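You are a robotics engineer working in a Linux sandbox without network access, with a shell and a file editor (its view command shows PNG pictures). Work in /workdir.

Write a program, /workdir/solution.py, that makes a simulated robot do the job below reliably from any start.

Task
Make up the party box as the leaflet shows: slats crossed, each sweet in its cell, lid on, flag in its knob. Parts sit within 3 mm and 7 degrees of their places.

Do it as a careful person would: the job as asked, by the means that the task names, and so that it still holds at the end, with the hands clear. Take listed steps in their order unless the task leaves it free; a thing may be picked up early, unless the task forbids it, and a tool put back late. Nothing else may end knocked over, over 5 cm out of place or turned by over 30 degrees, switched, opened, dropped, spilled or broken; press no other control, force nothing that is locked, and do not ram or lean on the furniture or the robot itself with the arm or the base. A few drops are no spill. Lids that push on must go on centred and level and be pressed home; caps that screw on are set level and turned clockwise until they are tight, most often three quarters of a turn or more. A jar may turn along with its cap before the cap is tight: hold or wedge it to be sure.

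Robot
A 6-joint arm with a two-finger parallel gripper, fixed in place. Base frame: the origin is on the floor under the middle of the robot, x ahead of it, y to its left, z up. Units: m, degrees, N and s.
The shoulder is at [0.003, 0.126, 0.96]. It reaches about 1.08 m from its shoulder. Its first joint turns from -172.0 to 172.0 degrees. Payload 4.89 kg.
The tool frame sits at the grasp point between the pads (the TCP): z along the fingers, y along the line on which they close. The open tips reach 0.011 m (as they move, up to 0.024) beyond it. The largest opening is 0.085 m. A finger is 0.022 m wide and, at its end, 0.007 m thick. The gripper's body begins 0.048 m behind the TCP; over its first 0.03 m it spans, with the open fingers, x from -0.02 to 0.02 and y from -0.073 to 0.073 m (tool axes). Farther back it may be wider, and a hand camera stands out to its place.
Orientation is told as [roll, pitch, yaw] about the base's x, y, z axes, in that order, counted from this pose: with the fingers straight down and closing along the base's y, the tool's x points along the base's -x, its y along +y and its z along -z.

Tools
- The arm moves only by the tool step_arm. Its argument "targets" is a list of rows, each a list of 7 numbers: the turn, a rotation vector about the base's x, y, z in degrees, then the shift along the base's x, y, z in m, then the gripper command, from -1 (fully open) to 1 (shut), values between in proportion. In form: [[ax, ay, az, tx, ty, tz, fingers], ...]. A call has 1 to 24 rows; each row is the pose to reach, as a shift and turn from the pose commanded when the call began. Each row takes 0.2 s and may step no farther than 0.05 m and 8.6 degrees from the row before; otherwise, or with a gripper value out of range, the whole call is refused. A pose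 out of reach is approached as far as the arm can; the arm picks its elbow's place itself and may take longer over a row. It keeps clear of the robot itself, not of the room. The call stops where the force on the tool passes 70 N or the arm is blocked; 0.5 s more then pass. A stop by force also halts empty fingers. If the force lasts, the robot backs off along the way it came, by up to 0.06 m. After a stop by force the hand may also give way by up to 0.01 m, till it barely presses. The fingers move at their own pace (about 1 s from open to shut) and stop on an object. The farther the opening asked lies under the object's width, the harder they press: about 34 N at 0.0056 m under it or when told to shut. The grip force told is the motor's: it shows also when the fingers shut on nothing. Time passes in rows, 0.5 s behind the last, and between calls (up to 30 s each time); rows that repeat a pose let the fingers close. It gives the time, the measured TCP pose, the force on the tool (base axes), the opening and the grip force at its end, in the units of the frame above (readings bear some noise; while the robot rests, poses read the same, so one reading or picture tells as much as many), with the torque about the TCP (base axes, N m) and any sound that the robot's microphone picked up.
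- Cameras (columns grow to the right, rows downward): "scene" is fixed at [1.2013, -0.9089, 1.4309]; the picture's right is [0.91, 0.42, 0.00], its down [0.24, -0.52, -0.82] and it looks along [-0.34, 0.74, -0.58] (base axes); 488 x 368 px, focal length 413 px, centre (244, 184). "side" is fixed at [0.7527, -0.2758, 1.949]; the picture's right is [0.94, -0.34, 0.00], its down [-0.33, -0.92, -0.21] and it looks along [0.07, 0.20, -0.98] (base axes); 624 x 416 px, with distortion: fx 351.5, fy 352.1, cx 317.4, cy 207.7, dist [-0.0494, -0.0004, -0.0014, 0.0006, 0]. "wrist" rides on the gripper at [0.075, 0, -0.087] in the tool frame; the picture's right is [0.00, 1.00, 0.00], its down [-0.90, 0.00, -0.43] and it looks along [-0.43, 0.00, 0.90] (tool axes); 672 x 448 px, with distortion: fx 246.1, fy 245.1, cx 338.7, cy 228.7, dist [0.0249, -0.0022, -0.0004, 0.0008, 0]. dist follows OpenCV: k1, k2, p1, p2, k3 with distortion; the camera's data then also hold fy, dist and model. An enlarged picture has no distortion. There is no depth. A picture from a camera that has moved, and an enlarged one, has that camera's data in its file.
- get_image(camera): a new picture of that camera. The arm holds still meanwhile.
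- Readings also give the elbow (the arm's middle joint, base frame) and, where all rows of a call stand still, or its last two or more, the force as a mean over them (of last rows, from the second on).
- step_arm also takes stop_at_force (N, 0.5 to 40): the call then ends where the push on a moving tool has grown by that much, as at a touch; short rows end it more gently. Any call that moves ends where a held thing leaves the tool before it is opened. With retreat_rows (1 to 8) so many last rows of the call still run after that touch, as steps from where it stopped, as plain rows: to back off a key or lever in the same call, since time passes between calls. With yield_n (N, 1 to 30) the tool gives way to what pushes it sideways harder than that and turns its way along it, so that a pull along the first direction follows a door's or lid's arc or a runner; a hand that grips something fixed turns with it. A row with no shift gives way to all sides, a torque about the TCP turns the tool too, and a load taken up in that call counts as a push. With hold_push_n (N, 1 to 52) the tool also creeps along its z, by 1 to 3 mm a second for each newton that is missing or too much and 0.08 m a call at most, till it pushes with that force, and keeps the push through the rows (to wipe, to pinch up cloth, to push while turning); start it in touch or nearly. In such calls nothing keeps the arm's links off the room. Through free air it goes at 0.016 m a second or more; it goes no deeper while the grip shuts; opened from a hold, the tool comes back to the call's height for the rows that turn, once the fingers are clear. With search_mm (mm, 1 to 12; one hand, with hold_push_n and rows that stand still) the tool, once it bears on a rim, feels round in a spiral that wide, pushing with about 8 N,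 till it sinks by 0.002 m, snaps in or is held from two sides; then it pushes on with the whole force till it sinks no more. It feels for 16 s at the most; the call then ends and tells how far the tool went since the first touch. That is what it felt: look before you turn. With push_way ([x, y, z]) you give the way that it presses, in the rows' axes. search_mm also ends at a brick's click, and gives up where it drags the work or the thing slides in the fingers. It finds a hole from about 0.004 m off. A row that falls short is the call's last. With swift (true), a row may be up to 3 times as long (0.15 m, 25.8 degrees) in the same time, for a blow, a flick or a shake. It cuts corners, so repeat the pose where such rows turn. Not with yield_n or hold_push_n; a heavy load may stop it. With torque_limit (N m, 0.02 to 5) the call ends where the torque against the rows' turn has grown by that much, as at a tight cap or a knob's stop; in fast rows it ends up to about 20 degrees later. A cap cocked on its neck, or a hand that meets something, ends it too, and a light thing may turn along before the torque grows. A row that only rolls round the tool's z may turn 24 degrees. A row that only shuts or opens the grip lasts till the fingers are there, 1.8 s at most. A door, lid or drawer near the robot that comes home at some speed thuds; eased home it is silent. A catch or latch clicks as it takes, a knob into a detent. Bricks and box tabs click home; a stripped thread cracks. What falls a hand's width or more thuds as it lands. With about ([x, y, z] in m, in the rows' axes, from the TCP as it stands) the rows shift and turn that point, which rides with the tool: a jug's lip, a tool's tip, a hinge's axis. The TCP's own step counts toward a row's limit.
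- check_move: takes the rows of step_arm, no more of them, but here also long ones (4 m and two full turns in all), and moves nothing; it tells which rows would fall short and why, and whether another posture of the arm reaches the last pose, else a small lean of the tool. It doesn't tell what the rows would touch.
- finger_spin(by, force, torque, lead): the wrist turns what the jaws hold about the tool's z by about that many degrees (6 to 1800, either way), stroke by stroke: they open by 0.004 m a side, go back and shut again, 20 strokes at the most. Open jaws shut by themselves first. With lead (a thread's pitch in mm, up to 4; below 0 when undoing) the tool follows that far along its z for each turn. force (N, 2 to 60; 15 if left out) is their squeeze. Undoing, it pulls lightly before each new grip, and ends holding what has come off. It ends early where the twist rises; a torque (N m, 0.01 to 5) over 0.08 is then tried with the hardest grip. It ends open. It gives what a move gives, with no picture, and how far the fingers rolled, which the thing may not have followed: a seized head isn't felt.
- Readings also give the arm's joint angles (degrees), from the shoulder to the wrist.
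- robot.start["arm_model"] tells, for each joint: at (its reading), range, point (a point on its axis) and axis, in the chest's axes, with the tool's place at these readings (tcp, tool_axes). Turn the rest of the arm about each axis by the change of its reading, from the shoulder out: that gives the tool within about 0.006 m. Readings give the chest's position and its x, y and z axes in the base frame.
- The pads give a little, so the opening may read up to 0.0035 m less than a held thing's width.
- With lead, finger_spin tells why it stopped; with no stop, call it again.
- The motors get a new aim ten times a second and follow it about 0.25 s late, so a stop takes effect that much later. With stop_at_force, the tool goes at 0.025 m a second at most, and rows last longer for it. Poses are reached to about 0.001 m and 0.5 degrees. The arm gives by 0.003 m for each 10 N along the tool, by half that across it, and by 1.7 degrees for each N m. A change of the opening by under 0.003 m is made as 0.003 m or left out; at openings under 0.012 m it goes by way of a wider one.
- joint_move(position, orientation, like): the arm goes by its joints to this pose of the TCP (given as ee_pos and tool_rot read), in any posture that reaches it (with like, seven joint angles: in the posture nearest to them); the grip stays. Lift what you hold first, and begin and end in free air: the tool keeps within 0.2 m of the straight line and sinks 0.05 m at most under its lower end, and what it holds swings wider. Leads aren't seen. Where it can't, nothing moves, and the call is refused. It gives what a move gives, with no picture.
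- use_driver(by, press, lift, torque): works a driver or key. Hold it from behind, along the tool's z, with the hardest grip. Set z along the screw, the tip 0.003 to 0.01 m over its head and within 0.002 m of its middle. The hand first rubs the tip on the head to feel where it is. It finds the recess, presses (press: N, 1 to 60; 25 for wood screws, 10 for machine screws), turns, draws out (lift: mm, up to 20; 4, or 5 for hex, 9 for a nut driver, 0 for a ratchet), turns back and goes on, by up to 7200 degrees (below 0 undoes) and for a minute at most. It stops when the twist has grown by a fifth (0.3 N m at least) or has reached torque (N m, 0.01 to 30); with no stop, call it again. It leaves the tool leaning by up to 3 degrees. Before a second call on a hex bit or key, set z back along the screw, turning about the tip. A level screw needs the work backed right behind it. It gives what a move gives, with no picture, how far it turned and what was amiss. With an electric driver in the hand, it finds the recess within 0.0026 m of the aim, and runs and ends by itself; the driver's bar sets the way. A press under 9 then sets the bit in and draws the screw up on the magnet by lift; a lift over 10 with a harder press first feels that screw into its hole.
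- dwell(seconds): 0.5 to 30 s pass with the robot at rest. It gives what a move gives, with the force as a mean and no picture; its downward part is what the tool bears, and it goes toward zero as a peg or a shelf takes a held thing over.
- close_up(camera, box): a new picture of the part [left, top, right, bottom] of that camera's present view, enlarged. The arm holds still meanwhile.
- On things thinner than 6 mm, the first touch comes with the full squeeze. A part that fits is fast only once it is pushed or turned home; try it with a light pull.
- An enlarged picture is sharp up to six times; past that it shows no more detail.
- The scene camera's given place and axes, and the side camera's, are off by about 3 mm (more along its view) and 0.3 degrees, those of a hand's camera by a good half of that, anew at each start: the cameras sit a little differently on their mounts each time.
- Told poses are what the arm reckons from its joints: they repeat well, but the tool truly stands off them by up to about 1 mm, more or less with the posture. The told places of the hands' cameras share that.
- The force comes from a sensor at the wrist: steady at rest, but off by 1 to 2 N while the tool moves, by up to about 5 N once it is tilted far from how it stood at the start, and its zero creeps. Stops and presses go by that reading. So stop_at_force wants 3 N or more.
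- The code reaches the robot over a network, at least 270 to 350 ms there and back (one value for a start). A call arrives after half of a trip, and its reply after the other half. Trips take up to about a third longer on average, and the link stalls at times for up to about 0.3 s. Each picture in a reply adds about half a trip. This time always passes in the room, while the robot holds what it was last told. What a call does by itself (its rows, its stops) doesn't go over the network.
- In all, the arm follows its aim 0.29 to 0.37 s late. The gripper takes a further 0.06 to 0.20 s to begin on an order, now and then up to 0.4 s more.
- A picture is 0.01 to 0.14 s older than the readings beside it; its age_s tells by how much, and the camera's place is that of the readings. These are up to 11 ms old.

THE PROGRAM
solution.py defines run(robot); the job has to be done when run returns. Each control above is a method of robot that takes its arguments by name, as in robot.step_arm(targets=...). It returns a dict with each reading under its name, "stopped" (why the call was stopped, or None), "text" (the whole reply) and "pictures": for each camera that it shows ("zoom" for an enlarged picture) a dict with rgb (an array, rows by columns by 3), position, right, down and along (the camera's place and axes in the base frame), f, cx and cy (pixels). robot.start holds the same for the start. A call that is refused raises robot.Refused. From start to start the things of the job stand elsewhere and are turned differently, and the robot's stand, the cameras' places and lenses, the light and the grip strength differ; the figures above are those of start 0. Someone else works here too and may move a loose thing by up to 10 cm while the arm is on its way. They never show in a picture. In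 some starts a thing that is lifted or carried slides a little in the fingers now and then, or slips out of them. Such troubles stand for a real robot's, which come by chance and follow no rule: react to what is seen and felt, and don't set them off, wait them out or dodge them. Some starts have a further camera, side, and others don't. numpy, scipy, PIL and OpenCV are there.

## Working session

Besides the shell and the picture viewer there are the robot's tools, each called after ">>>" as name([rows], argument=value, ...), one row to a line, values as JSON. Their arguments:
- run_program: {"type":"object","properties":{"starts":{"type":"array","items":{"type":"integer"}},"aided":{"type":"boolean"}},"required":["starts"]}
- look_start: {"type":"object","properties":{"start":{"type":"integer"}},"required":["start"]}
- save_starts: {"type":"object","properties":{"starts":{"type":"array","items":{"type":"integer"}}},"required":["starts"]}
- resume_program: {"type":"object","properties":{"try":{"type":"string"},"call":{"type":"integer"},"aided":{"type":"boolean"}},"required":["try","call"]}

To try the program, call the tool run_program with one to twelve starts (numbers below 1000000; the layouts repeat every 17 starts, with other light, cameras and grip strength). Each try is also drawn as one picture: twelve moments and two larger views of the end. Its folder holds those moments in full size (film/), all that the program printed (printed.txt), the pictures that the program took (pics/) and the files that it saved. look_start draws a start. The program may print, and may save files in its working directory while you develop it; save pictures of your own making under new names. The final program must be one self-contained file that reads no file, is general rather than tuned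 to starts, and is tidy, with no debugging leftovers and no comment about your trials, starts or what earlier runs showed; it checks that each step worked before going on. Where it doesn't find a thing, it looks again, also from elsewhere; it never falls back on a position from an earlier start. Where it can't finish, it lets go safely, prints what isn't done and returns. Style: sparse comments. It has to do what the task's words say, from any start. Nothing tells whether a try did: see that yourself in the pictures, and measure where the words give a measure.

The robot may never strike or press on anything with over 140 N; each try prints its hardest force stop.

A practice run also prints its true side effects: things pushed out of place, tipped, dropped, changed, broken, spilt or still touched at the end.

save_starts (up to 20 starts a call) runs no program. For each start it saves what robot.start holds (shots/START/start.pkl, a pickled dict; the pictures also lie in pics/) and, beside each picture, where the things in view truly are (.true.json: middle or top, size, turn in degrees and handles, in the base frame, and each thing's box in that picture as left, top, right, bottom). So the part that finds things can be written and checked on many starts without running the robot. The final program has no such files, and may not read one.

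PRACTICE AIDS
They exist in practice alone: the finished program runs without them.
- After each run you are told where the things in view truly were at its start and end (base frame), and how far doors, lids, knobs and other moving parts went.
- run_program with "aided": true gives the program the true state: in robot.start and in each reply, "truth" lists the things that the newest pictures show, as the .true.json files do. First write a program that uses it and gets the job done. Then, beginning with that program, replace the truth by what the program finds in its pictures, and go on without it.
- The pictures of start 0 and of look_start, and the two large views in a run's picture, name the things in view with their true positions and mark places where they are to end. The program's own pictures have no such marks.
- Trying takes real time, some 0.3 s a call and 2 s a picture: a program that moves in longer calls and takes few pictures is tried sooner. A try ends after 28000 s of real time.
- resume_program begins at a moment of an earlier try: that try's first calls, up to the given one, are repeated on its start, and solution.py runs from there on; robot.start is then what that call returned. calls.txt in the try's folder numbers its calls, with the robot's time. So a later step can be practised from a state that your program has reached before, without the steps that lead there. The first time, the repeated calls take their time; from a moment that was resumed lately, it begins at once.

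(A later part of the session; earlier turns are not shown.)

View /workdir/v/scenes0.png

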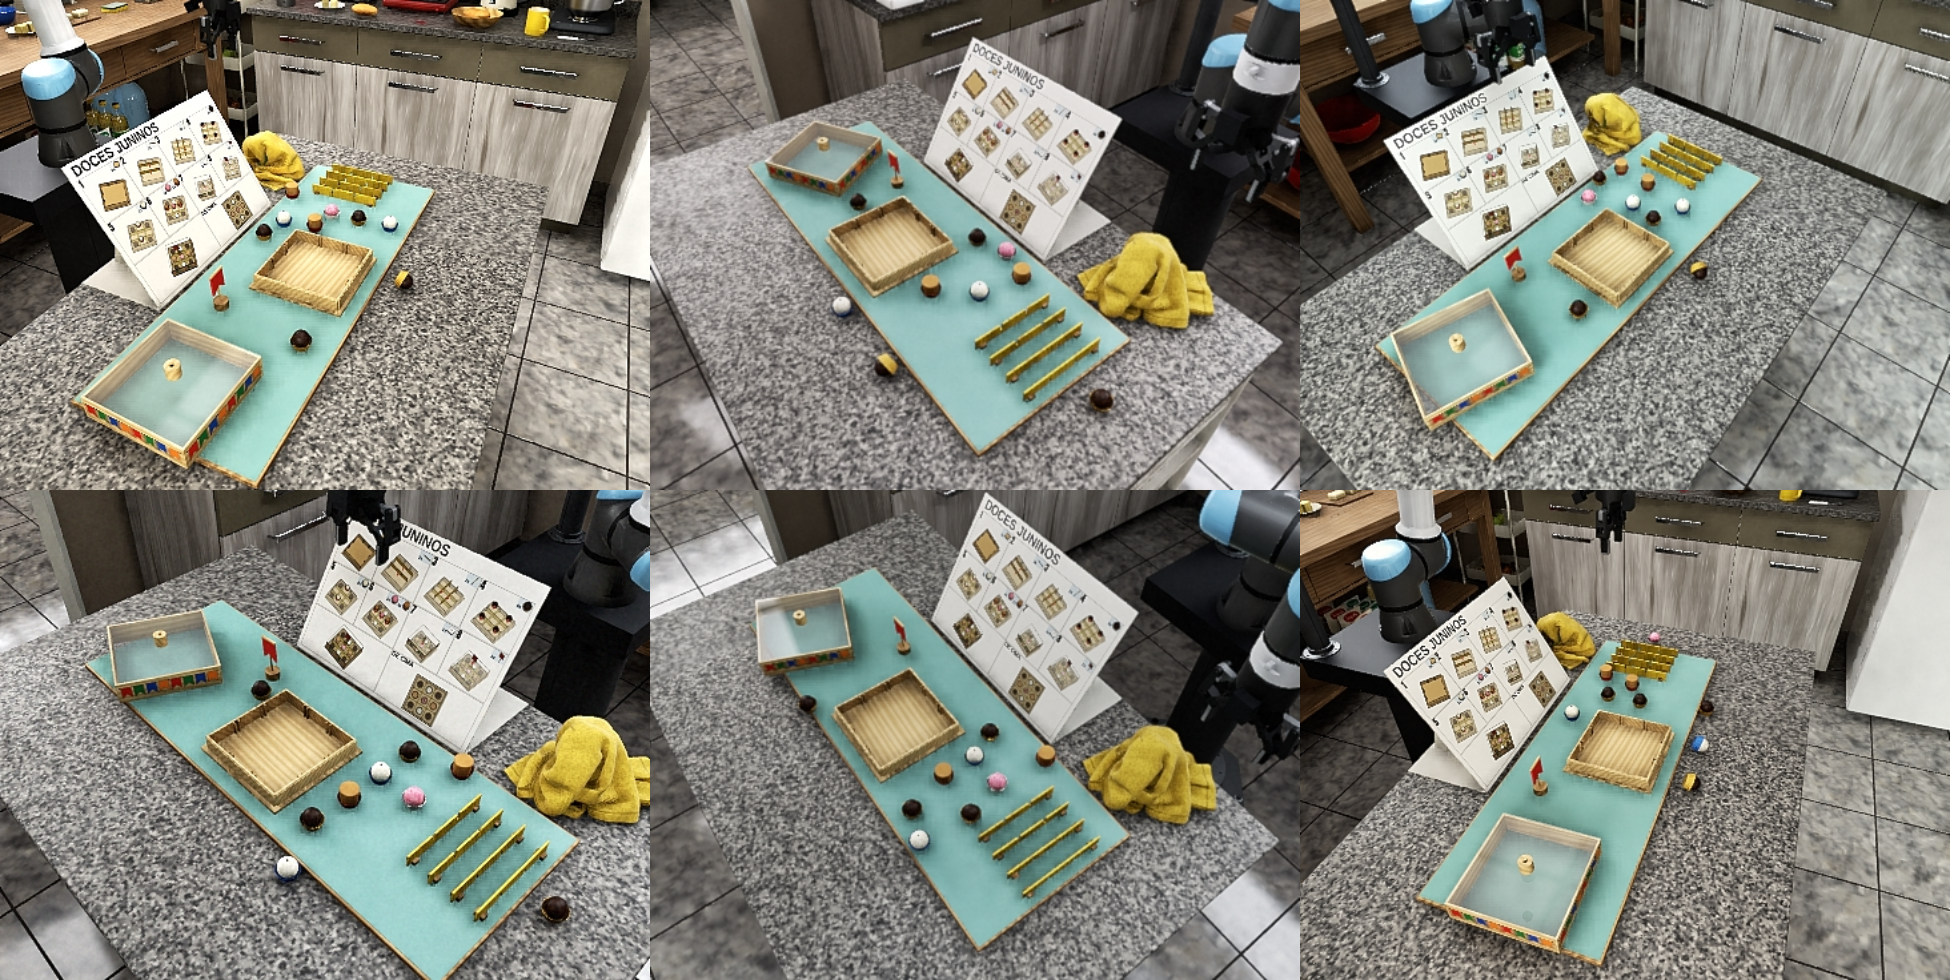

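View /workdir/v/scenes1.png

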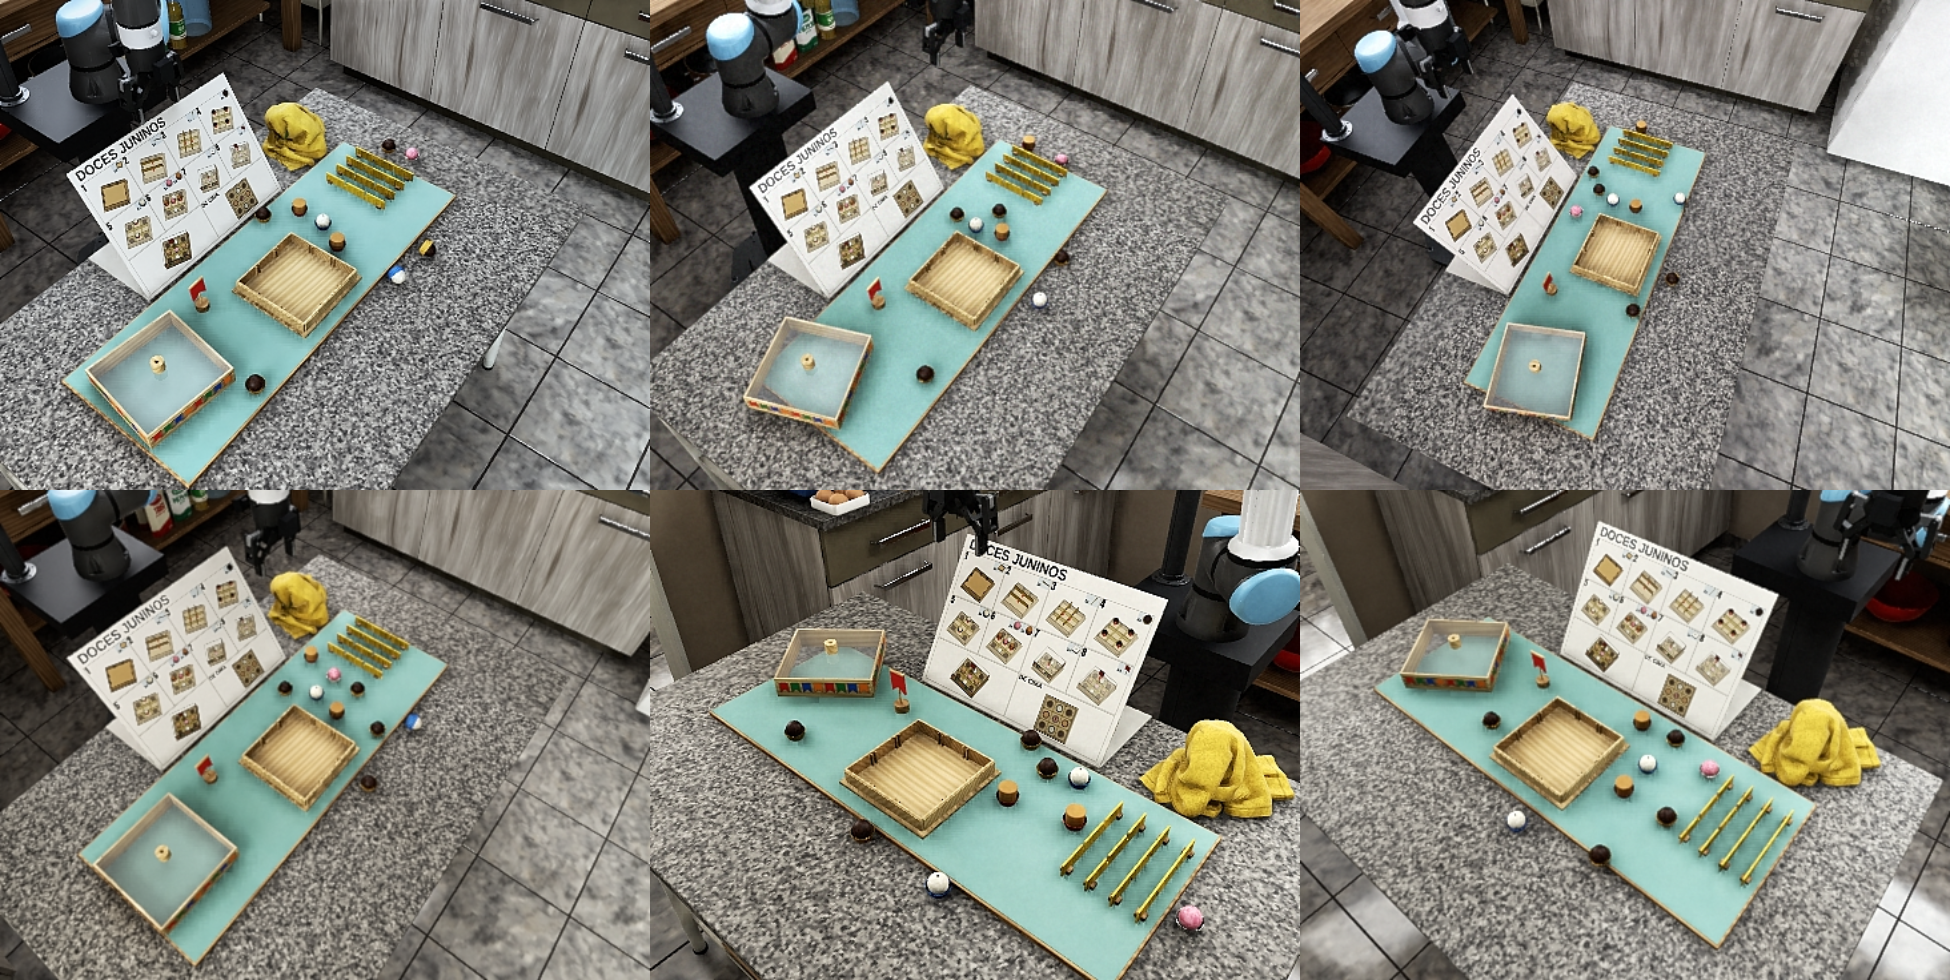

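View /workdir/v/scenes2.png

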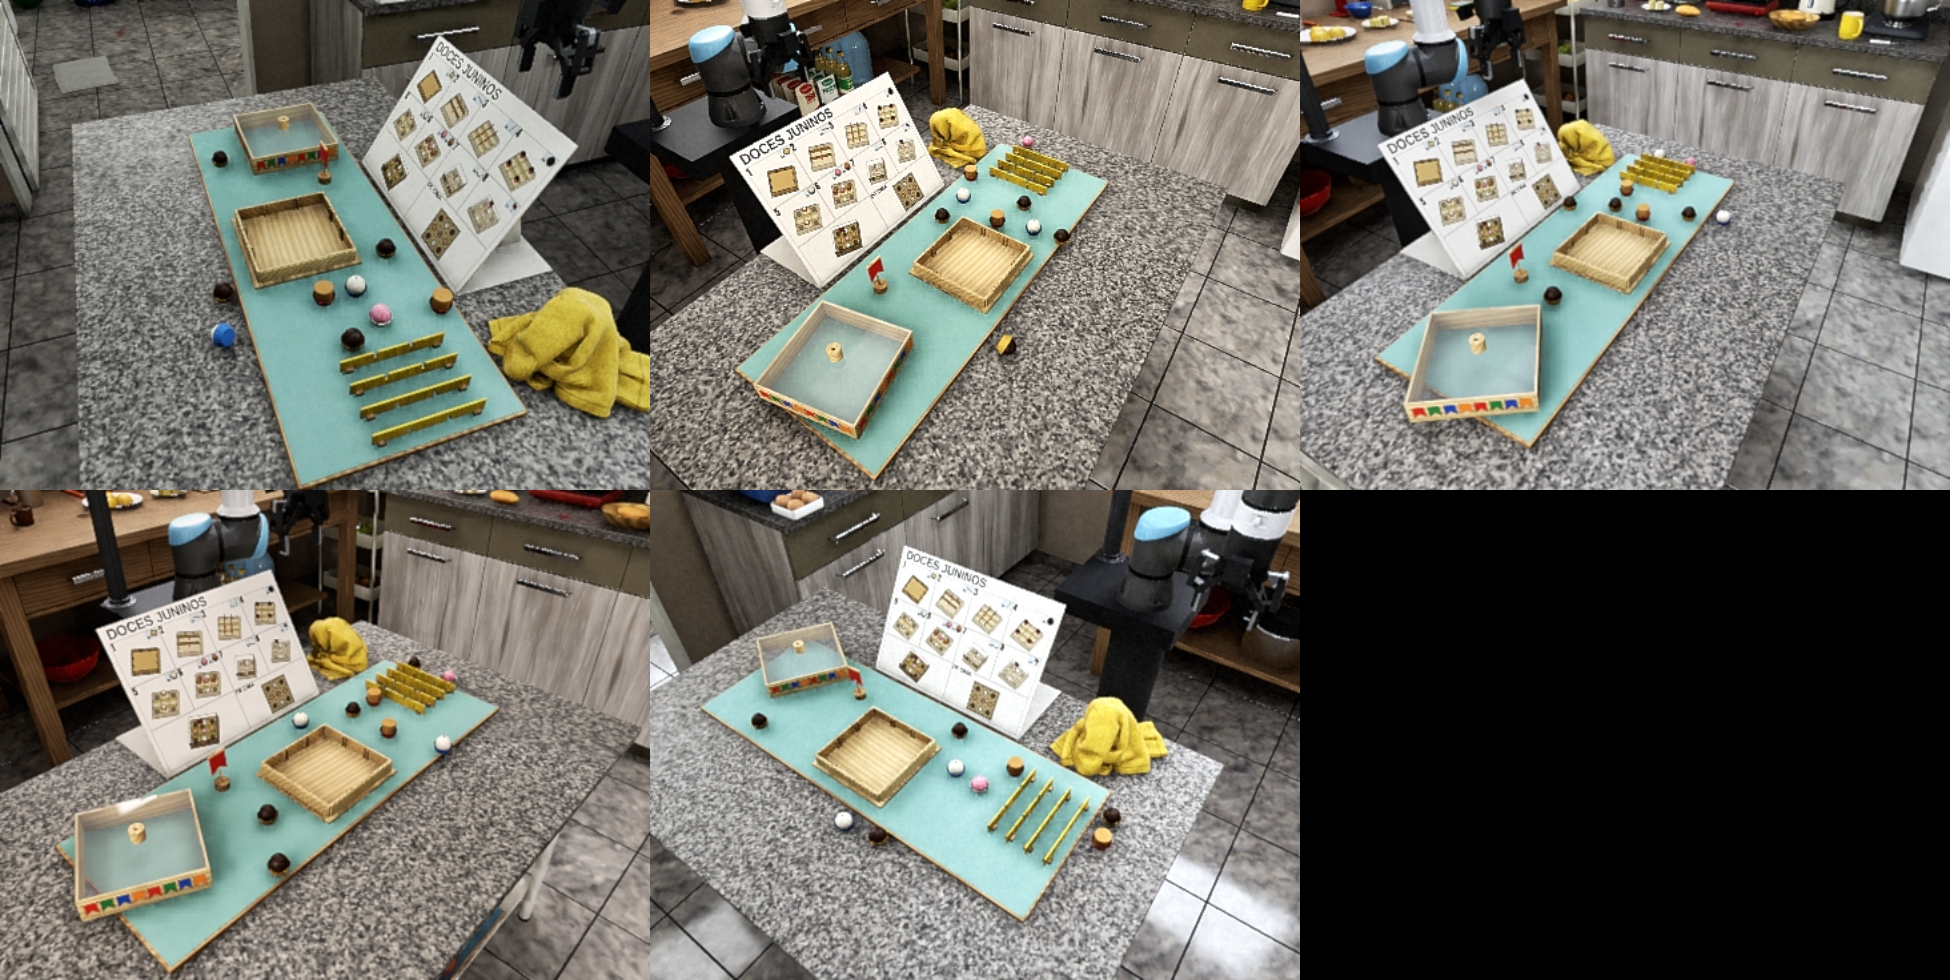

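```bash
cd /workdir; python3 -c "
import json,glob
for i in range(17):
    print('== start',i)
    seen={}
    for c in ['scene','side','wrist']:
        for t in json.load(open(f'shots/{i}/pics/000_{c}.true.json'))['things']:
            seen[(t['name'],tuple(t['centre']))]=t
    for k,t in sorted(seen.items()):
        if 'shirt' in k[0]: print('  ',k, t.get('top_z')); continue
        print('  ',k[0][:12].ljust(12),*k[1], 'yaw',t.get('yaw'),'tilt',t.get('tilt'), *t.get('foot_top_z'), {a:b for a,b in t.items() if a not in ('name','centre','size','yaw','tilt','foot_top_z','box')} or '')
"
```

```text
== start 0
   chocolate sw 0.668 -0.059 0.769 yaw 89.0 tilt 0 0.752 0.786 
   chocolate sw 0.833 0.082 0.769 yaw -92.0 tilt 0 0.752 0.786 
   chocolate sw 0.889 -0.318 0.769 yaw -67.0 tilt 0 0.752 0.786 
   chocolate sw 0.996 -0.081 0.756 yaw -71.0 tilt 108 0.727 0.786 
   coconut swee 0.682 0.006 0.769 yaw -168.0 tilt 0 0.752 0.786 
   coconut swee 0.905 0.088 0.769 yaw -165.0 tilt 0 0.752 0.786 
   divider slat 0.76 0.165 0.764 yaw 180.0 tilt 0 0.752 0.776 
   divider slat 0.76 0.205 0.764 yaw 180.0 tilt 0 0.752 0.776 
   divider slat 0.76 0.245 0.764 yaw 180.0 tilt 180 0.752 0.776 
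   divider slat 0.76 0.285 0.764 yaw 180.0 tilt 180 0.752 0.776 
   little flag  0.71 -0.293 0.794 yaw 90.0 tilt 3 0.751 0.838 
   peanut fudge 0.641 0.125 0.768 yaw -5.0 tilt 0 0.752 0.785 
   peanut fudge 0.754 0.017 0.768 yaw 59.0 tilt 0 0.752 0.785 
   strawberry s 0.767 0.08 0.769 yaw -91.0 tilt 0 0.752 0.786 
   window lid   0.764 -0.491 0.785 yaw 87.0 tilt 0 0.752 0.819 
   ('yellow t-shirt', (0.512, 0.246, 0.772)) 0.851
== start 1
   chocolate sw 0.682 -0.086 0.769 yaw 13.0 tilt 0 0.752 0.786 
   chocolate sw 0.747 0.308 0.757 yaw 112.0 tilt 0 0.74 0.774 
   chocolate sw 0.815 -0.327 0.769 yaw -124.0 tilt 0 0.752 0.786 
   chocolate sw 0.981 0.054 0.757 yaw -83.0 tilt 108 0.731 0.783 
   coconut swee 0.766 0.028 0.769 yaw 95.0 tilt 0 0.752 0.786 
   coconut swee 0.975 -0.101 0.757 yaw 178.0 tilt 0 0.74 0.774 
   divider slat 0.76 0.115 0.764 yaw -180.0 tilt 0 0.752 0.776 
   divider slat 0.76 0.155 0.764 yaw -180.0 tilt 0 0.752 0.776 
   divider slat 0.76 0.195 0.764 yaw -180.0 tilt 180 0.752 0.776 
   divider slat 0.76 0.235 0.764 yaw -180.0 tilt 180 0.752 0.776 
   little flag  0.71 -0.342 0.794 yaw 90.0 tilt 3 0.751 0.838 
   peanut fudge 0.68 0.045 0.768 yaw 90.0 tilt 0 0.752 0.785 
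   peanut fudge 0.83 -0.032 0.768 yaw 71.0 tilt 0 0.752 0.785 
   strawberry s 0.661 -0.02 0.769 yaw -3.0 tilt 0 0.752 0.786 
   window lid   0.797 -0.508 0.785 yaw 29.0 tilt 0 0.752 0.819 
   ('yellow t-shirt', (0.512, 0.196, 0.772)) 0.851
== start 2
   chocolate sw 0.693 -0.058 0.769 yaw 76.0 tilt 0 0.752 0.786 
   chocolate sw 0.88 -0.088 0.769 yaw -117.0 tilt 0 0.752 0.786 
   chocolate sw 0.917 -0.379 0.769 yaw -96.0 tilt 0 0.752 0.786 
   chocolate sw 1.046 -0.148 0.757 yaw 69.0 tilt 108 0.727 0.786 
   coconut swee 0.813 -0.077 0.769 yaw 8.0 tilt 0 0.752 0.786 
   coconut swee 0.91 -0.015 0.769 yaw 143.0 tilt 0 0.752 0.786 
   divider slat 0.81 0.065 0.764 yaw -180.0 tilt 0 0.752 0.776 
   divider slat 0.81 0.105 0.764 yaw -180.0 tilt 0 0.752 0.776 
   divider slat 0.81 0.145 0.764 yaw -180.0 tilt 180 0.752 0.776 
   divider slat 0.81 0.185 0.764 yaw -180.0 tilt 180 0.752 0.776 
   little flag  0.76 -0.392 0.794 yaw 90.0 tilt 3 0.751 0.838 
   peanut fudge 0.71 0.006 0.768 yaw 166.0 tilt 0 0.752 0.785 
   peanut fudge 0.798 0.0 0.768 yaw -163.0 tilt 0 0.752 0.785 
   strawberry s 0.719 -0.127 0.769 yaw -93.0 tilt 0 0.752 0.786 
   sweets leafl 0.56 -0.23 0.873 yaw 90.0 tilt 0 0.74 1.005 
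   window lid   0.825 -0.584 0.785 yaw 162.0 tilt 0 0.752 0.819 
== start 3
   chocolate sw 0.68 0.025 0.769 yaw 90.0 tilt 0 0.752 0.786 
   chocolate sw 0.749 0.349 0.757 yaw 173.0 tilt 0 0.74 0.774 
   chocolate sw 0.76 -0.262 0.769 yaw -98.0 tilt 0 0.752 0.786 
   chocolate sw 0.891 0.018 0.769 yaw -48.0 tilt 0 0.752 0.786 
   coconut swee 0.75 0.025 0.769 yaw 90.0 tilt 0 0.752 0.786 
   coconut swee 0.97 0.053 0.757 yaw 156.0 tilt 0 0.74 0.774 
   divider slat 0.76 0.165 0.764 yaw 180.0 tilt 0 0.752 0.776 
   divider slat 0.76 0.205 0.764 yaw 180.0 tilt 0 0.752 0.776 
   divider slat 0.76 0.245 0.764 yaw 180.0 tilt 180 0.752 0.776 
   divider slat 0.76 0.285 0.764 yaw 180.0 tilt 180 0.752 0.776 
   little flag  0.71 -0.293 0.794 yaw 90.0 tilt 3 0.751 0.838 
   peanut fudge 0.647 0.107 0.768 yaw 126.0 tilt 0 0.752 0.785 
   peanut fudge 0.82 0.025 0.768 yaw 90.0 tilt 0 0.752 0.785 
   strawberry s 0.75 0.095 0.769 yaw 90.0 tilt 0 0.752 0.786 
   sweets leafl 0.51 -0.13 0.873 yaw 90.0 tilt 0 0.74 1.005 
   window lid   0.834 -0.464 0.785 yaw 64.0 tilt 0 0.752 0.819 
== start 4
   chocolate sw 0.694 -0.102 0.769 yaw 165.0 tilt 0 0.752 0.786 
   chocolate sw 0.825 0.017 0.769 yaw 73.0 tilt 0 0.752 0.786 
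   chocolate sw 0.904 -0.051 0.769 yaw 4.0 tilt 0 0.752 0.786 
   chocolate sw 0.947 -0.371 0.769 yaw -158.0 tilt 0 0.752 0.786 
   coconut swee 0.75 -0.075 0.769 yaw 90.0 tilt 0 0.752 0.786 
   coconut swee 0.926 0.007 0.769 yaw -106.0 tilt 0 0.752 0.786 
   divider slat 0.76 0.065 0.764 yaw 180.0 tilt 0 0.752 0.776 
   divider slat 0.76 0.105 0.764 yaw 180.0 tilt 0 0.752 0.776 
   divider slat 0.76 0.145 0.764 yaw 180.0 tilt 180 0.752 0.776 
   divider slat 0.76 0.185 0.764 yaw 180.0 tilt 180 0.752 0.776 
   little flag  0.71 -0.393 0.794 yaw 90.0 tilt 3 0.751 0.838 
   peanut fudge 0.645 0.006 0.768 yaw -2.0 tilt 0 0.752 0.785 
   peanut fudge 0.82 -0.075 0.768 yaw 90.0 tilt 0 0.752 0.785 
   strawberry s 0.75 -0.005 0.769 yaw 90.0 tilt 0 0.752 0.786 
   window lid   0.862 -0.553 0.785 yaw -112.0 tilt 0 0.752 0.819 
   ('yellow t-shirt', (0.512, 0.146, 0.772)) 0.851
== start 5
   chocolate sw 0.678 -0.055 0.769 yaw 1.0 tilt 0 0.752 0.786 
   chocolate sw 0.761 -0.055 0.769 yaw -63.0 tilt 0 0.752 0.786 
   chocolate sw 0.918 -0.014 0.757 yaw -20.0 tilt 0 0.74 0.774 
   chocolate sw 0.944 -0.27 0.756 yaw -58.0 tilt 108 0.727 0.786 
   coconut swee 0.625 -0.154 0.769 yaw 163.0 tilt 0 0.752 0.786 
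   coconut swee 0.936 -0.152 0.756 yaw -147.0 tilt 108 0.73 0.782 
   divider slat 0.71 0.065 0.764 yaw 180.0 tilt 0 0.752 0.776 
   divider slat 0.71 0.105 0.764 yaw 180.0 tilt 0 0.752 0.776 
   divider slat 0.71 0.145 0.764 yaw 180.0 tilt 180 0.752 0.776 
   divider slat 0.71 0.185 0.764 yaw 180.0 tilt 180 0.752 0.776 
   little flag  0.66 -0.393 0.794 yaw 90.0 tilt 3 0.751 0.838 
   peanut fudge 0.642 0.026 0.768 yaw -92.0 tilt 0 0.752 0.785 
   peanut fudge 0.72 0.006 0.768 yaw 2.0 tilt 0 0.752 0.785 
   strawberry s 0.705 0.259 0.757 yaw -140.0 tilt 0 0.74 0.774 
   window lid   0.738 -0.585 0.785 yaw 2.0 tilt 0 0.752 0.819 
   ('yellow t-shirt', (0.462, 0.146, 0.772)) 0.851
== start 6
   chocolate sw 0.693 -0.076 0.769 yaw 161.0 tilt 0 0.752 0.786 
   chocolate sw 0.775 0.311 0.757 yaw -11.0 tilt 0 0.74 0.774 
   chocolate sw 0.966 -0.414 0.769 yaw -125.0 tilt 0 0.752 0.786 
   chocolate sw 1.041 0.067 0.756 yaw 98.0 tilt 108 0.73 0.782 
   coconut swee 0.814 -0.013 0.769 yaw 14.0 tilt 0 0.752 0.786 
   coconut swee 1.029 -0.037 0.757 yaw -105.0 tilt 108 0.731 0.782 
   divider slat 0.81 0.115 0.764 yaw -180.0 tilt 0 0.752 0.776 
   divider slat 0.81 0.155 0.764 yaw -180.0 tilt 0 0.752 0.776 
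   divider slat 0.81 0.195 0.764 yaw -180.0 tilt 180 0.752 0.776 
   divider slat 0.81 0.235 0.764 yaw -180.0 tilt 180 0.752 0.776 
   little flag  0.76 -0.342 0.794 yaw 90.0 tilt 3 0.751 0.838 
   peanut fudge 0.745 -0.011 0.768 yaw 122.0 tilt 0 0.752 0.785 
   peanut fudge 0.877 -0.045 0.768 yaw -12.0 tilt 0 0.752 0.785 
   strawberry s 0.84 0.316 0.757 yaw -49.0 tilt 0 0.74 0.774 
   sweets leafl 0.56 -0.18 0.873 yaw 90.0 tilt 0 0.74 1.005 
   window lid   0.822 -0.507 0.785 yaw 173.0 tilt 0 0.752 0.819 
== start 7
   chocolate sw 0.749 0.012 0.769 yaw 110.0 tilt 0 0.752 0.786 
   chocolate sw 0.825 0.08 0.769 yaw -103.0 tilt 0 0.752 0.786 
   chocolate sw 0.951 -0.369 0.769 yaw -61.0 tilt 0 0.752 0.786 
   chocolate sw 1.018 0.051 0.757 yaw -169.0 tilt 0 0.74 0.774 
   coconut swee 0.806 0.01 0.769 yaw -97.0 tilt 0 0.752 0.786 
   coconut swee 1.039 -0.079 0.757 yaw 134.0 tilt 0 0.74 0.774 
   divider slat 0.81 0.165 0.764 yaw -180.0 tilt 0 0.752 0.776 
   divider slat 0.81 0.205 0.764 yaw -180.0 tilt 0 0.752 0.776 
   divider slat 0.81 0.245 0.764 yaw -180.0 tilt 180 0.752 0.776 
   divider slat 0.81 0.285 0.764 yaw -180.0 tilt 180 0.752 0.776 
   little flag  0.76 -0.292 0.794 yaw 90.0 tilt 3 0.751 0.838 
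   peanut fudge 0.749 0.333 0.756 yaw 12.0 tilt 0 0.74 0.773 
   peanut fudge 0.87 0.025 0.768 yaw 90.0 tilt 0 0.752 0.785 
   strawberry s 0.852 0.328 0.757 yaw -1.0 tilt 0 0.74 0.774 
   window lid   0.766 -0.497 0.785 yaw -69.0 tilt 0 0.752 0.819 
   ('yellow t-shirt', (0.562, 0.246, 0.772)) 0.851
== start 8
   chocolate sw 0.705 -0.001 0.769 yaw 88.0 tilt 0 0.752 0.786 
   chocolate sw 0.748 -0.056 0.769 yaw 176.0 tilt 0 0.752 0.786 
   chocolate sw 0.975 -0.368 0.769 yaw -17.0 tilt 0 0.752 0.786 
   chocolate sw 1.037 -0.245 0.757 yaw 20.0 tilt 0 0.74 0.774 
   coconut swee 0.8 -0.075 0.769 yaw 90.0 tilt 0 0.752 0.786 
   coconut swee 0.978 -0.001 0.769 yaw 67.0 tilt 0 0.752 0.786 
   divider slat 0.81 0.065 0.764 yaw 180.0 tilt 0 0.752 0.776 
   divider slat 0.81 0.105 0.764 yaw 180.0 tilt 0 0.752 0.776 
   divider slat 0.81 0.145 0.764 yaw 180.0 tilt 180 0.752 0.776 
   divider slat 0.81 0.185 0.764 yaw 180.0 tilt 180 0.752 0.776 
   little flag  0.76 -0.393 0.794 yaw 90.0 tilt 3 0.751 0.838 
   peanut fudge 0.773 0.231 0.756 yaw -22.0 tilt 0 0.74 0.773 
   peanut fudge 0.87 -0.075 0.768 yaw 90.0 tilt 0 0.752 0.785 
   strawberry s 0.718 -0.151 0.769 yaw -29.0 tilt 0 0.752 0.786 
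   sweets leafl 0.56 -0.23 0.873 yaw 90.0 tilt 0 0.74 1.005 
   window lid   0.826 -0.584 0.785 yaw -166.0 tilt 0 0.752 0.819 
== start 9
   chocolate sw 0.732 -0.01 0.769 yaw -39.0 tilt 0 0.752 0.786 
   chocolate sw 0.87 0.095 0.769 yaw 90.0 tilt 0 0.752 0.786 
   chocolate sw 0.973 0.029 0.769 yaw -57.0 tilt 0 0.752 0.786 
   chocolate sw 1.034 -0.091 0.757 yaw -115.0 tilt 0 0.74 0.774 
   coconut swee 0.8 0.025 0.769 yaw 90.0 tilt 0 0.752 0.786 
   coconut swee 1.029 0.1 0.757 yaw 96.0 tilt 108 0.727 0.786 
   divider slat 0.81 0.165 0.764 yaw -180.0 tilt 0 0.752 0.776 
   divider slat 0.81 0.205 0.764 yaw -180.0 tilt 0 0.752 0.776 
   divider slat 0.81 0.245 0.764 yaw -180.0 tilt 180 0.752 0.776 
   divider slat 0.81 0.285 0.764 yaw -180.0 tilt 180 0.752 0.776 
   little flag  0.76 -0.292 0.794 yaw 90.0 tilt 3 0.751 0.838 
   peanut fudge 0.716 0.11 0.768 yaw 44.0 tilt 0 0.752 0.785 
   peanut fudge 0.872 0.01 0.768 yaw -109.0 tilt 0 0.752 0.785 
   strawberry s 0.8 0.095 0.769 yaw 90.0 tilt 0 0.752 0.786 
   window lid   0.831 -0.47 0.785 yaw 90.0 tilt 0 0.752 0.819 
   ('yellow t-shirt', (0.562, 0.246, 0.772)) 0.851
== start 10
   chocolate sw 0.588 -0.09 0.769 yaw 1.0 tilt 0 0.752 0.786 
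   chocolate sw 0.63 -0.025 0.769 yaw 90.0 tilt 0 0.752 0.786 
   chocolate sw 0.84 -0.43 0.769 yaw -66.0 tilt 0 0.752 0.786 
   chocolate sw 0.918 -0.167 0.757 yaw -135.0 tilt 0 0.74 0.774 
   coconut swee 0.616 0.029 0.769 yaw 6.0 tilt 0 0.752 0.786 
   coconut swee 0.918 -0.009 0.757 yaw 50.0 tilt 0 0.74 0.774 
   divider slat 0.71 0.115 0.764 yaw -180.0 tilt 0 0.752 0.776 
   divider slat 0.71 0.155 0.764 yaw -180.0 tilt 0 0.752 0.776 
   divider slat 0.71 0.195 0.764 yaw -180.0 tilt 180 0.752 0.776 
   divider slat 0.71 0.235 0.764 yaw -180.0 tilt 180 0.752 0.776 
   little flag  0.66 -0.342 0.794 yaw 90.0 tilt 3 0.751 0.838 
   peanut fudge 0.698 0.074 0.768 yaw -67.0 tilt 0 0.752 0.785 
   peanut fudge 0.723 -0.037 0.768 yaw 121.0 tilt 0 0.752 0.785 
   strawberry s 0.742 0.288 0.757 yaw 59.0 tilt 0 0.74 0.774 
   sweets leafl 0.459 -0.18 0.873 yaw 90.0 tilt 0 0.74 1.005 
   window lid   0.654 -0.542 0.785 yaw 39.0 tilt 0 0.752 0.819 
== start 11
   chocolate sw 0.764 0.028 0.769 yaw 117.0 tilt 0 0.752 0.786 
   chocolate sw 0.92 0.12 0.769 yaw 167.0 tilt 0 0.752 0.786 
   chocolate sw 0.959 -0.286 0.769 yaw -136.0 tilt 0 0.752 0.786 
   chocolate sw 1.049 0.079 0.769 yaw -154.0 tilt 0 0.752 0.786 
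   coconut swee 0.85 0.025 0.769 yaw 90.0 tilt 0 0.752 0.786 
   coconut swee 1.086 -0.081 0.757 yaw 127.0 tilt 0 0.74 0.774 
   divider slat 0.86 0.165 0.764 yaw -180.0 tilt 0 0.752 0.776 
   divider slat 0.86 0.205 0.764 yaw -180.0 tilt 0 0.752 0.776 
   divider slat 0.86 0.245 0.764 yaw -180.0 tilt 180 0.752 0.776 
   divider slat 0.86 0.285 0.764 yaw -180.0 tilt 180 0.752 0.776 
   little flag  0.81 -0.292 0.794 yaw 90.0 tilt 3 0.751 0.838 
   peanut fudge 0.772 -0.049 0.768 yaw 110.0 tilt 0 0.752 0.785 
   peanut fudge 0.92 0.025 0.768 yaw 90.0 tilt 0 0.752 0.785 
   strawberry s 0.787 0.121 0.769 yaw -163.0 tilt 0 0.752 0.786 
   window lid   0.874 -0.489 0.785 yaw 125.0 tilt 0 0.752 0.819 
   ('yellow t-shirt', (0.612, 0.246, 0.772)) 0.851
== start 12
   chocolate sw 0.78 -0.045 0.769 yaw 29.0 tilt 0 0.752 0.786 
   chocolate sw 0.908 0.125 0.769 yaw 101.0 tilt 0 0.752 0.786 
   chocolate sw 1.002 -0.422 0.769 yaw -39.0 tilt 0 0.752 0.786 
   chocolate sw 1.072 -0.046 0.757 yaw 99.0 tilt 0 0.74 0.774 
   coconut swee 0.864 0.024 0.769 yaw 125.0 tilt 0 0.752 0.786 
   coconut swee 1.094 0.044 0.757 yaw 166.0 tilt 108 0.73 0.784 
   divider slat 0.86 0.165 0.764 yaw -180.0 tilt 0 0.752 0.776 
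   divider slat 0.86 0.205 0.764 yaw -180.0 tilt 0 0.752 0.776 
   divider slat 0.86 0.245 0.764 yaw -180.0 tilt 180 0.752 0.776 
   divider slat 0.86 0.285 0.764 yaw -180.0 tilt 180 0.752 0.776 
   little flag  0.81 -0.292 0.794 yaw 90.0 tilt 3 0.751 0.838 
   peanut fudge 0.748 0.102 0.768 yaw -143.0 tilt 0 0.752 0.785 
   peanut fudge 0.92 0.025 0.768 yaw 90.0 tilt 0 0.752 0.785 
   strawberry s 0.85 0.095 0.769 yaw 90.0 tilt 0 0.752 0.786 
   sweets leafl 0.61 -0.13 0.873 yaw 90.0 tilt 0 0.74 1.005 
   window lid   0.85 -0.45 0.785 yaw 90.0 tilt 0 0.752 0.819 
== start 13
   chocolate sw 0.786 -0.001 0.769 yaw 46.0 tilt 0 0.752 0.786 
   chocolate sw 0.92 0.145 0.769 yaw 90.0 tilt 0 0.752 0.786 
   chocolate sw 1.047 0.089 0.769 yaw 86.0 tilt 0 0.752 0.786 
   chocolate sw 1.094 -0.216 0.756 yaw -89.0 tilt 108 0.73 0.782 
   coconut swee 0.784 0.087 0.769 yaw -79.0 tilt 0 0.752 0.786 
   coconut swee 0.981 0.082 0.769 yaw -89.0 tilt 0 0.752 0.786 
   divider slat 0.86 0.215 0.764 yaw -180.0 tilt 0 0.752 0.776 
   divider slat 0.86 0.255 0.764 yaw -180.0 tilt 0 0.752 0.776 
   divider slat 0.86 0.295 0.764 yaw -180.0 tilt 180 0.752 0.776 
   divider slat 0.86 0.335 0.764 yaw -180.0 tilt 180 0.752 0.776 
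   little flag  0.81 -0.242 0.794 yaw 90.0 tilt 3 0.751 0.838 
   peanut fudge 0.749 0.171 0.768 yaw -94.0 tilt 0 0.752 0.785 
   peanut fudge 0.899 0.058 0.768 yaw 2.0 tilt 0 0.752 0.785 
   strawberry s 0.788 0.396 0.757 yaw -29.0 tilt 0 0.74 0.774 
   sweets leafl 0.606 -0.092 0.873 yaw 90.0 tilt 0 0.74 1.005 
   window lid   0.878 -0.418 0.785 yaw -78.0 tilt 0 0.752 0.819 
== start 14
   chocolate sw 0.695 -0.073 0.769 yaw -160.0 tilt 0 0.752 0.786 
   chocolate sw 0.794 -0.023 0.769 yaw 30.0 tilt 0 0.752 0.786 
   chocolate sw 0.852 -0.359 0.769 yaw 56.0 tilt 0 0.752 0.786 
   chocolate sw 0.964 0.028 0.769 yaw 69.0 tilt 0 0.752 0.786 
   coconut swee 0.763 0.286 0.757 yaw -13.0 tilt 0 0.74 0.774 
   coconut swee 1.035 0.069 0.757 yaw -19.0 tilt 0 0.74 0.774 
   divider slat 0.81 0.115 0.764 yaw -180.0 tilt 0 0.752 0.776 
   divider slat 0.81 0.155 0.764 yaw -180.0 tilt 0 0.752 0.776 
   divider slat 0.81 0.195 0.764 yaw -180.0 tilt 180 0.752 0.776 
   divider slat 0.81 0.235 0.764 yaw -180.0 tilt 180 0.752 0.776 
   little flag  0.76 -0.342 0.794 yaw 90.0 tilt 3 0.751 0.838 
   peanut fudge 0.782 0.054 0.768 yaw -147.0 tilt 0 0.752 0.785 
   peanut fudge 0.87 -0.025 0.768 yaw 90.0 tilt 0 0.752 0.785 
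   strawberry s 0.86 0.279 0.757 yaw -29.0 tilt 0 0.74 0.774 
   sweets leafl 0.56 -0.18 0.873 yaw 90.0 tilt 0 0.74 1.005 
   window lid   0.845 -0.545 0.785 yaw 126.0 tilt 0 0.752 0.819 
== start 15
   chocolate sw 0.694 0.186 0.757 yaw -92.0 tilt 0 0.74 0.774 
   chocolate sw 0.729 -0.092 0.769 yaw -166.0 tilt 0 0.752 0.786 
   chocolate sw 0.835 -0.44 0.769 yaw -155.0 tilt 0 0.752 0.786 
   chocolate sw 0.93 -0.503 0.769 yaw 1.0 tilt 0 0.752 0.786 
   coconut swee 0.676 -0.201 0.769 yaw 106.0 tilt 0 0.752 0.786 
   coconut swee 0.944 -0.064 0.769 yaw -62.0 tilt 0 0.752 0.786 
   divider slat 0.76 0.015 0.764 yaw -180.0 tilt 0 0.752 0.776 
   divider slat 0.76 0.055 0.764 yaw -180.0 tilt 0 0.752 0.776 
   divider slat 0.76 0.095 0.764 yaw -180.0 tilt 180 0.752 0.776 
   divider slat 0.76 0.135 0.764 yaw -180.0 tilt 180 0.752 0.776 
   little flag  0.71 -0.442 0.794 yaw 90.0 tilt 3 0.751 0.838 
   peanut fudge 0.733 -0.025 0.768 yaw -9.0 tilt 0 0.752 0.785 
   peanut fudge 0.832 -0.098 0.768 yaw -153.0 tilt 0 0.752 0.785 
   strawberry s 0.796 0.186 0.757 yaw 60.0 tilt 0 0.74 0.774 
   sweets leafl 0.51 -0.28 0.873 yaw 90.0 tilt 0 0.74 1.005 
   window lid   0.753 -0.635 0.785 yaw 153.0 tilt 0 0.752 0.819 
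== start 16
   chocolate sw 0.723 -0.128 0.769 yaw -41.0 tilt 0 0.752 0.786 
   chocolate sw 0.728 0.237 0.757 yaw 89.0 tilt 0 0.74 0.774 
   chocolate sw 0.956 -0.506 0.769 yaw 48.0 tilt 0 0.752 0.786 
   chocolate sw 1.018 -0.097 0.757 yaw 152.0 tilt 0 0.74 0.774 
   coconut swee 0.813 -0.07 0.769 yaw -26.0 tilt 0 0.752 0.786 
   coconut swee 1.032 -0.171 0.757 yaw 129.0 tilt 0 0.74 0.774 
   divider slat 0.81 0.065 0.764 yaw 180.0 tilt 0 0.752 0.776 
   divider slat 0.81 0.105 0.764 yaw 180.0 tilt 0 0.752 0.776 
   divider slat 0.81 0.145 0.764 yaw 180.0 tilt 180 0.752 0.776 
   divider slat 0.81 0.185 0.764 yaw 180.0 tilt 180 0.752 0.776 
   little flag  0.76 -0.393 0.794 yaw 90.0 tilt 3 0.751 0.838 
   peanut fudge 0.742 0.027 0.768 yaw -12.0 tilt 0 0.752 0.785 
   peanut fudge 0.787 0.245 0.756 yaw -89.0 tilt 0 0.74 0.773 
   strawberry s 0.819 -0.007 0.769 yaw -57.0 tilt 0 0.752 0.786 
   window lid   0.757 -0.584 0.785 yaw -123.0 tilt 0 0.752 0.819 
   ('yellow t-shirt', (0.562, 0.146, 0.772)) 0.851
```

>>> look_start(start=3)

```text
time_s: 0.0
ee_pos: [0.5611, -0.2164, 0.9917]
tool_rot: [-0.1, 0.0, 0.0]
ft_force: [0.0, 0.0, 0.0]
wrist_torque: [0.0, 0.0, 0.0]
grip_width: 0.0852
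grip_force: 0.1
joint angles: [-37.5, 8.8, 0.0, 103.1, 111.9, 90.0, -37.6]
elbow: [0.1158, -0.034, 1.3801]
chest position: [0.0, 0.0002, 0.96]
chest axes: [[1.0, -0.0002, 0.0], [0.0002, 1.0, 0.0], [0.0, 0.0, 1.0]]
pictures: runs/002_start3/pics/000_scene.png, runs/002_start3/pics/000_wrist.png, runs/002_start3/pics/000_side.png
```

View /workdir/runs/002_start3/pics/000_scene.png

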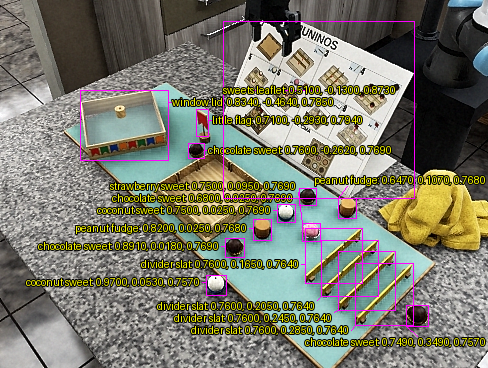

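View /workdir/shots/3/pics/000_wrist.png

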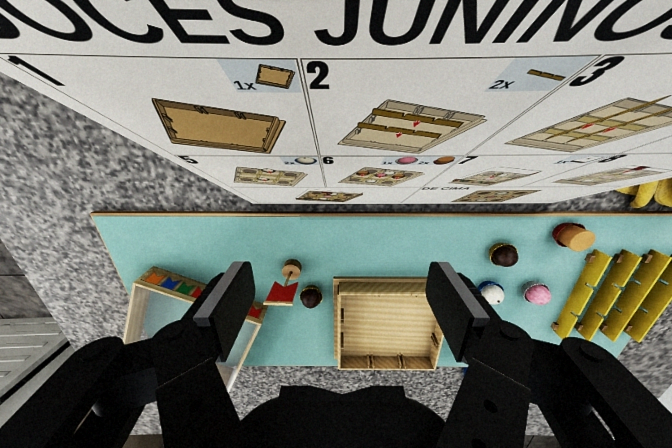

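View /workdir/shots/3/pics/000_side.png

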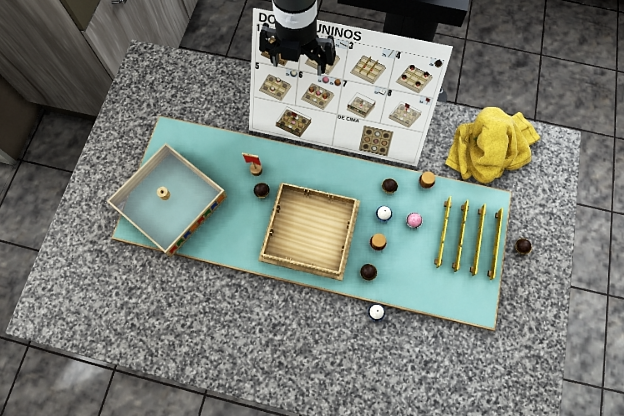

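```bash
cd /workdir; cat > solution.py <<'EOF'
import numpy as np
def run(robot):
    print(robot.start.keys())
    for cam, box in [("side",[245,5,460,170]),("scene",[225,20,420,200]),("side",[250,170,370,290]),("side",[425,185,525,290]),
                     ("side",[100,135,235,260]),("scene",[140,140,280,240]),("scene",[295,210,420,330]),("scene",[175,100,230,165]),("scene",[75,80,175,165]),
                     ("side",[330,105,425,165]),("scene",[280,130,360,200]),("scene",[235,30,335,110]),("scene",[315,55,415,145]),("scene",[230,70,330,160])]:
        r = robot.close_up(camera=cam, box=box)
        z = r["pictures"]["zoom"]
        print(r["text"][:600], {k:(v.shape if k=="rgb" else v) for k,v in z.items()})
EOF
```

```text
(no output)
```

>>> run_program(starts=[3], aided=true)

```text
start 3: the program ran to its end; ended at 7 s after 14 calls; force stops 0; side effects: none; picture: runs/003_start3/film.png
truly, at the start (base frame, m): divider slat middle [0.76, 0.165, 0.764], turned 180.0 degrees; divider slat middle [0.76, 0.205, 0.764], turned 180.0 degrees; divider slat middle [0.76, 0.245, 0.764], turned 180.0 degrees; divider slat middle [0.76, 0.285, 0.764], turned 180.0 degrees; chocolate sweet middle [0.76, -0.262, 0.769], turned -98.0 degrees; chocolate sweet middle [0.749, 0.349, 0.757], turned 173.0 degrees; chocolate sweet middle [0.68, 0.025, 0.769], turned 90.0 degrees; chocolate sweet middle [0.891, 0.018, 0.769], turned -48.0 degrees; coconut sweet middle [0.97, 0.053, 0.757], turned 156.0 degrees; coconut sweet middle [0.75, 0.025, 0.769], turned 90.0 degrees; peanut fudge middle [0.82, 0.025, 0.768], turned 90.0 degrees; peanut fudge middle [0.647, 0.107, 0.768], turned 126.0 degrees; strawberry sweet middle [0.75, 0.095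, 0.769], turned 90.0 degrees; window lid middle [0.834, -0.464, 0.785], turned 64.0 degrees; little flag middle [0.71, -0.293, 0.794], turned 90.0 degrees; sweets leaflet middle [0.51, -0.13, 0.873], turned 90.0 degrees
truly, at the end (base frame, m): divider slat middle [0.76, 0.165, 0.764], turned 180.0 degrees; divider slat middle [0.76, 0.205, 0.764], turned 180.0 degrees; divider slat middle [0.76, 0.245, 0.764], turned 180.0 degrees; divider slat middle [0.76, 0.285, 0.764], turned 180.0 degrees; chocolate sweet middle [0.76, -0.262, 0.769], turned -98.0 degrees; chocolate sweet middle [0.749, 0.349, 0.757], turned 173.0 degrees; chocolate sweet middle [0.68, 0.025, 0.769], turned 90.0 degrees; chocolate sweet middle [0.891, 0.018, 0.769], turned -48.0 degrees; coconut sweet middle [0.97, 0.053, 0.757], turned 156.0 degrees; coconut sweet middle [0.75, 0.025, 0.769], turned 90.0 degrees; peanut fudge middle [0.82, 0.025, 0.768], turned 90.0 degrees; peanut fudge middle [0.647, 0.107, 0.768], turned 126.0 degrees; strawberry sweet middle [0.75, 0.095, 0.769], turned 90.0 degrees; window lid middle [0.834, -0.464, 0.785], turned 64.0 degrees; little flag middle [0.71, -0.293, 0.794], turned 90.0 degrees; sweets leaflet middle [0.51, -0.13, 0.873], turned 90.0 degrees
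 1716.6, 'cx': 362.5, 'cy': 163.1, 'age_s': 0.038, 'rgb': (368, 488, 3)}
3.07 times; it has an f, cx and cy of its own {'position': array([1.2908, 0.4728, 1.5382]), 'right': array([-0.7311,  0.6822,  0.    ]), 'down': array([ 0.4792,  0.5135, -0.7118]), 'along': array([-0.4857, -0.5204, -0.7023]), 'f': 1510.2, 'cx': -104.1, 'cy': -79.7, 'age_s': 0.023, 'rgb': (368, 488, 3)}
5.66 times; it has an f, cx and cy of its own {'position': array([1.2908, 0.4728, 1.5382]), 'right': array([-0.7311,  0.6822,  0.    ]), 'down': array([ 0.4792,  0.5135, -0.7118]), 'along': array([-0.4857, -0.5204, -0.7023]), 'f': 2788.1, 'cx': 479.0, 'cy': 475.6, 'age_s': 0.031, 'rgb': (368, 488, 3)}
4.33 times; it has an f, cx and cy of its own {'position': array([1.2908, 0.4728, 1.5382]), 'right': array([-0.7311,  0.6822,  0.    ]), 'down': array([ 0.4792,  0.5135, -0.7118]), 'along': array([-0.4857, -0.5204, -0.7023]), 'f': 2132.1, 'cx': 759.2, 'cy': 450.3, 'age_s': 0.016, 'rgb': (368, 488, 3)}
6.54 times; it has an f, cx and cy of its own {'position': array([ 1.1438, -0.0318,  1.8374]), 'right': array([-0.2345,  0.9721,  0.    ]), 'down': array([ 0.9147,  0.2207, -0.3386]), 'along': array([-0.3291, -0.0794, -0.9409]), 'f': 3264.1, 'cx': -82.2, 'cy': 682.4, 'age_s': 0.042, 'rgb': (414, 624, 3)}
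5.26 times; it has an f, cx and cy of its own {'position': array([1.2908, 0.4728, 1.5382]), 'right': array([-0.7311,  0.6822,  0.    ]), 'down': array([ 0.4792,  0.5135, -0.7118]), 'along': array([-0.4857, -0.5204, -0.7023]), 'f': 2589.0, 'cx': -155.5, 'cy': 283.9, 'age_s': 0.019, 'rgb': (368, 488, 3)}
4.60 times; it has an f, cx and cy of its own {'position': array([1.2908, 0.4728, 1.5382]), 'right': array([-0.7311,  0.6822,  0.    ]), 'down': array([ 0.4792,  0.5135, -0.7118]), 'along': array([-0.4857, -0.5204, -0.7023]), 'f': 2265.4, 'cx': 55.4, 'cy': 708.4, 'age_s': 0.027, 'rgb': (368, 488, 3)}
4.09 times; it has an f, cx and cy of its own {'position': array([1.2908, 0.4728, 1.5382]), 'right': array([-0.7311,  0.6822,  0.    ]), 'down': array([ 0.4792,  0.5135, -0.7118]), 'along': array([-0.4857, -0.5204, -0.7023]), 'f': 2013.7, 'cx': -250.8, 'cy': 527.5, 'age_s': 0.045, 'rgb': (368, 488, 3)}
4.09 times; it has an f, cx and cy of its own {'position': array([1.2908, 0.4728, 1.5382]), 'right': array([-0.7311,  0.6822,  0.    ]), 'down': array([ 0.4792,  0.5135, -0.7118]), 'along': array([-0.4857, -0.5204, -0.7023]), 'f': 2013.7, 'cx': 96.8, 'cy': 466.1, 'age_s': 0.03, 'rgb': (368, 488, 3)}
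```

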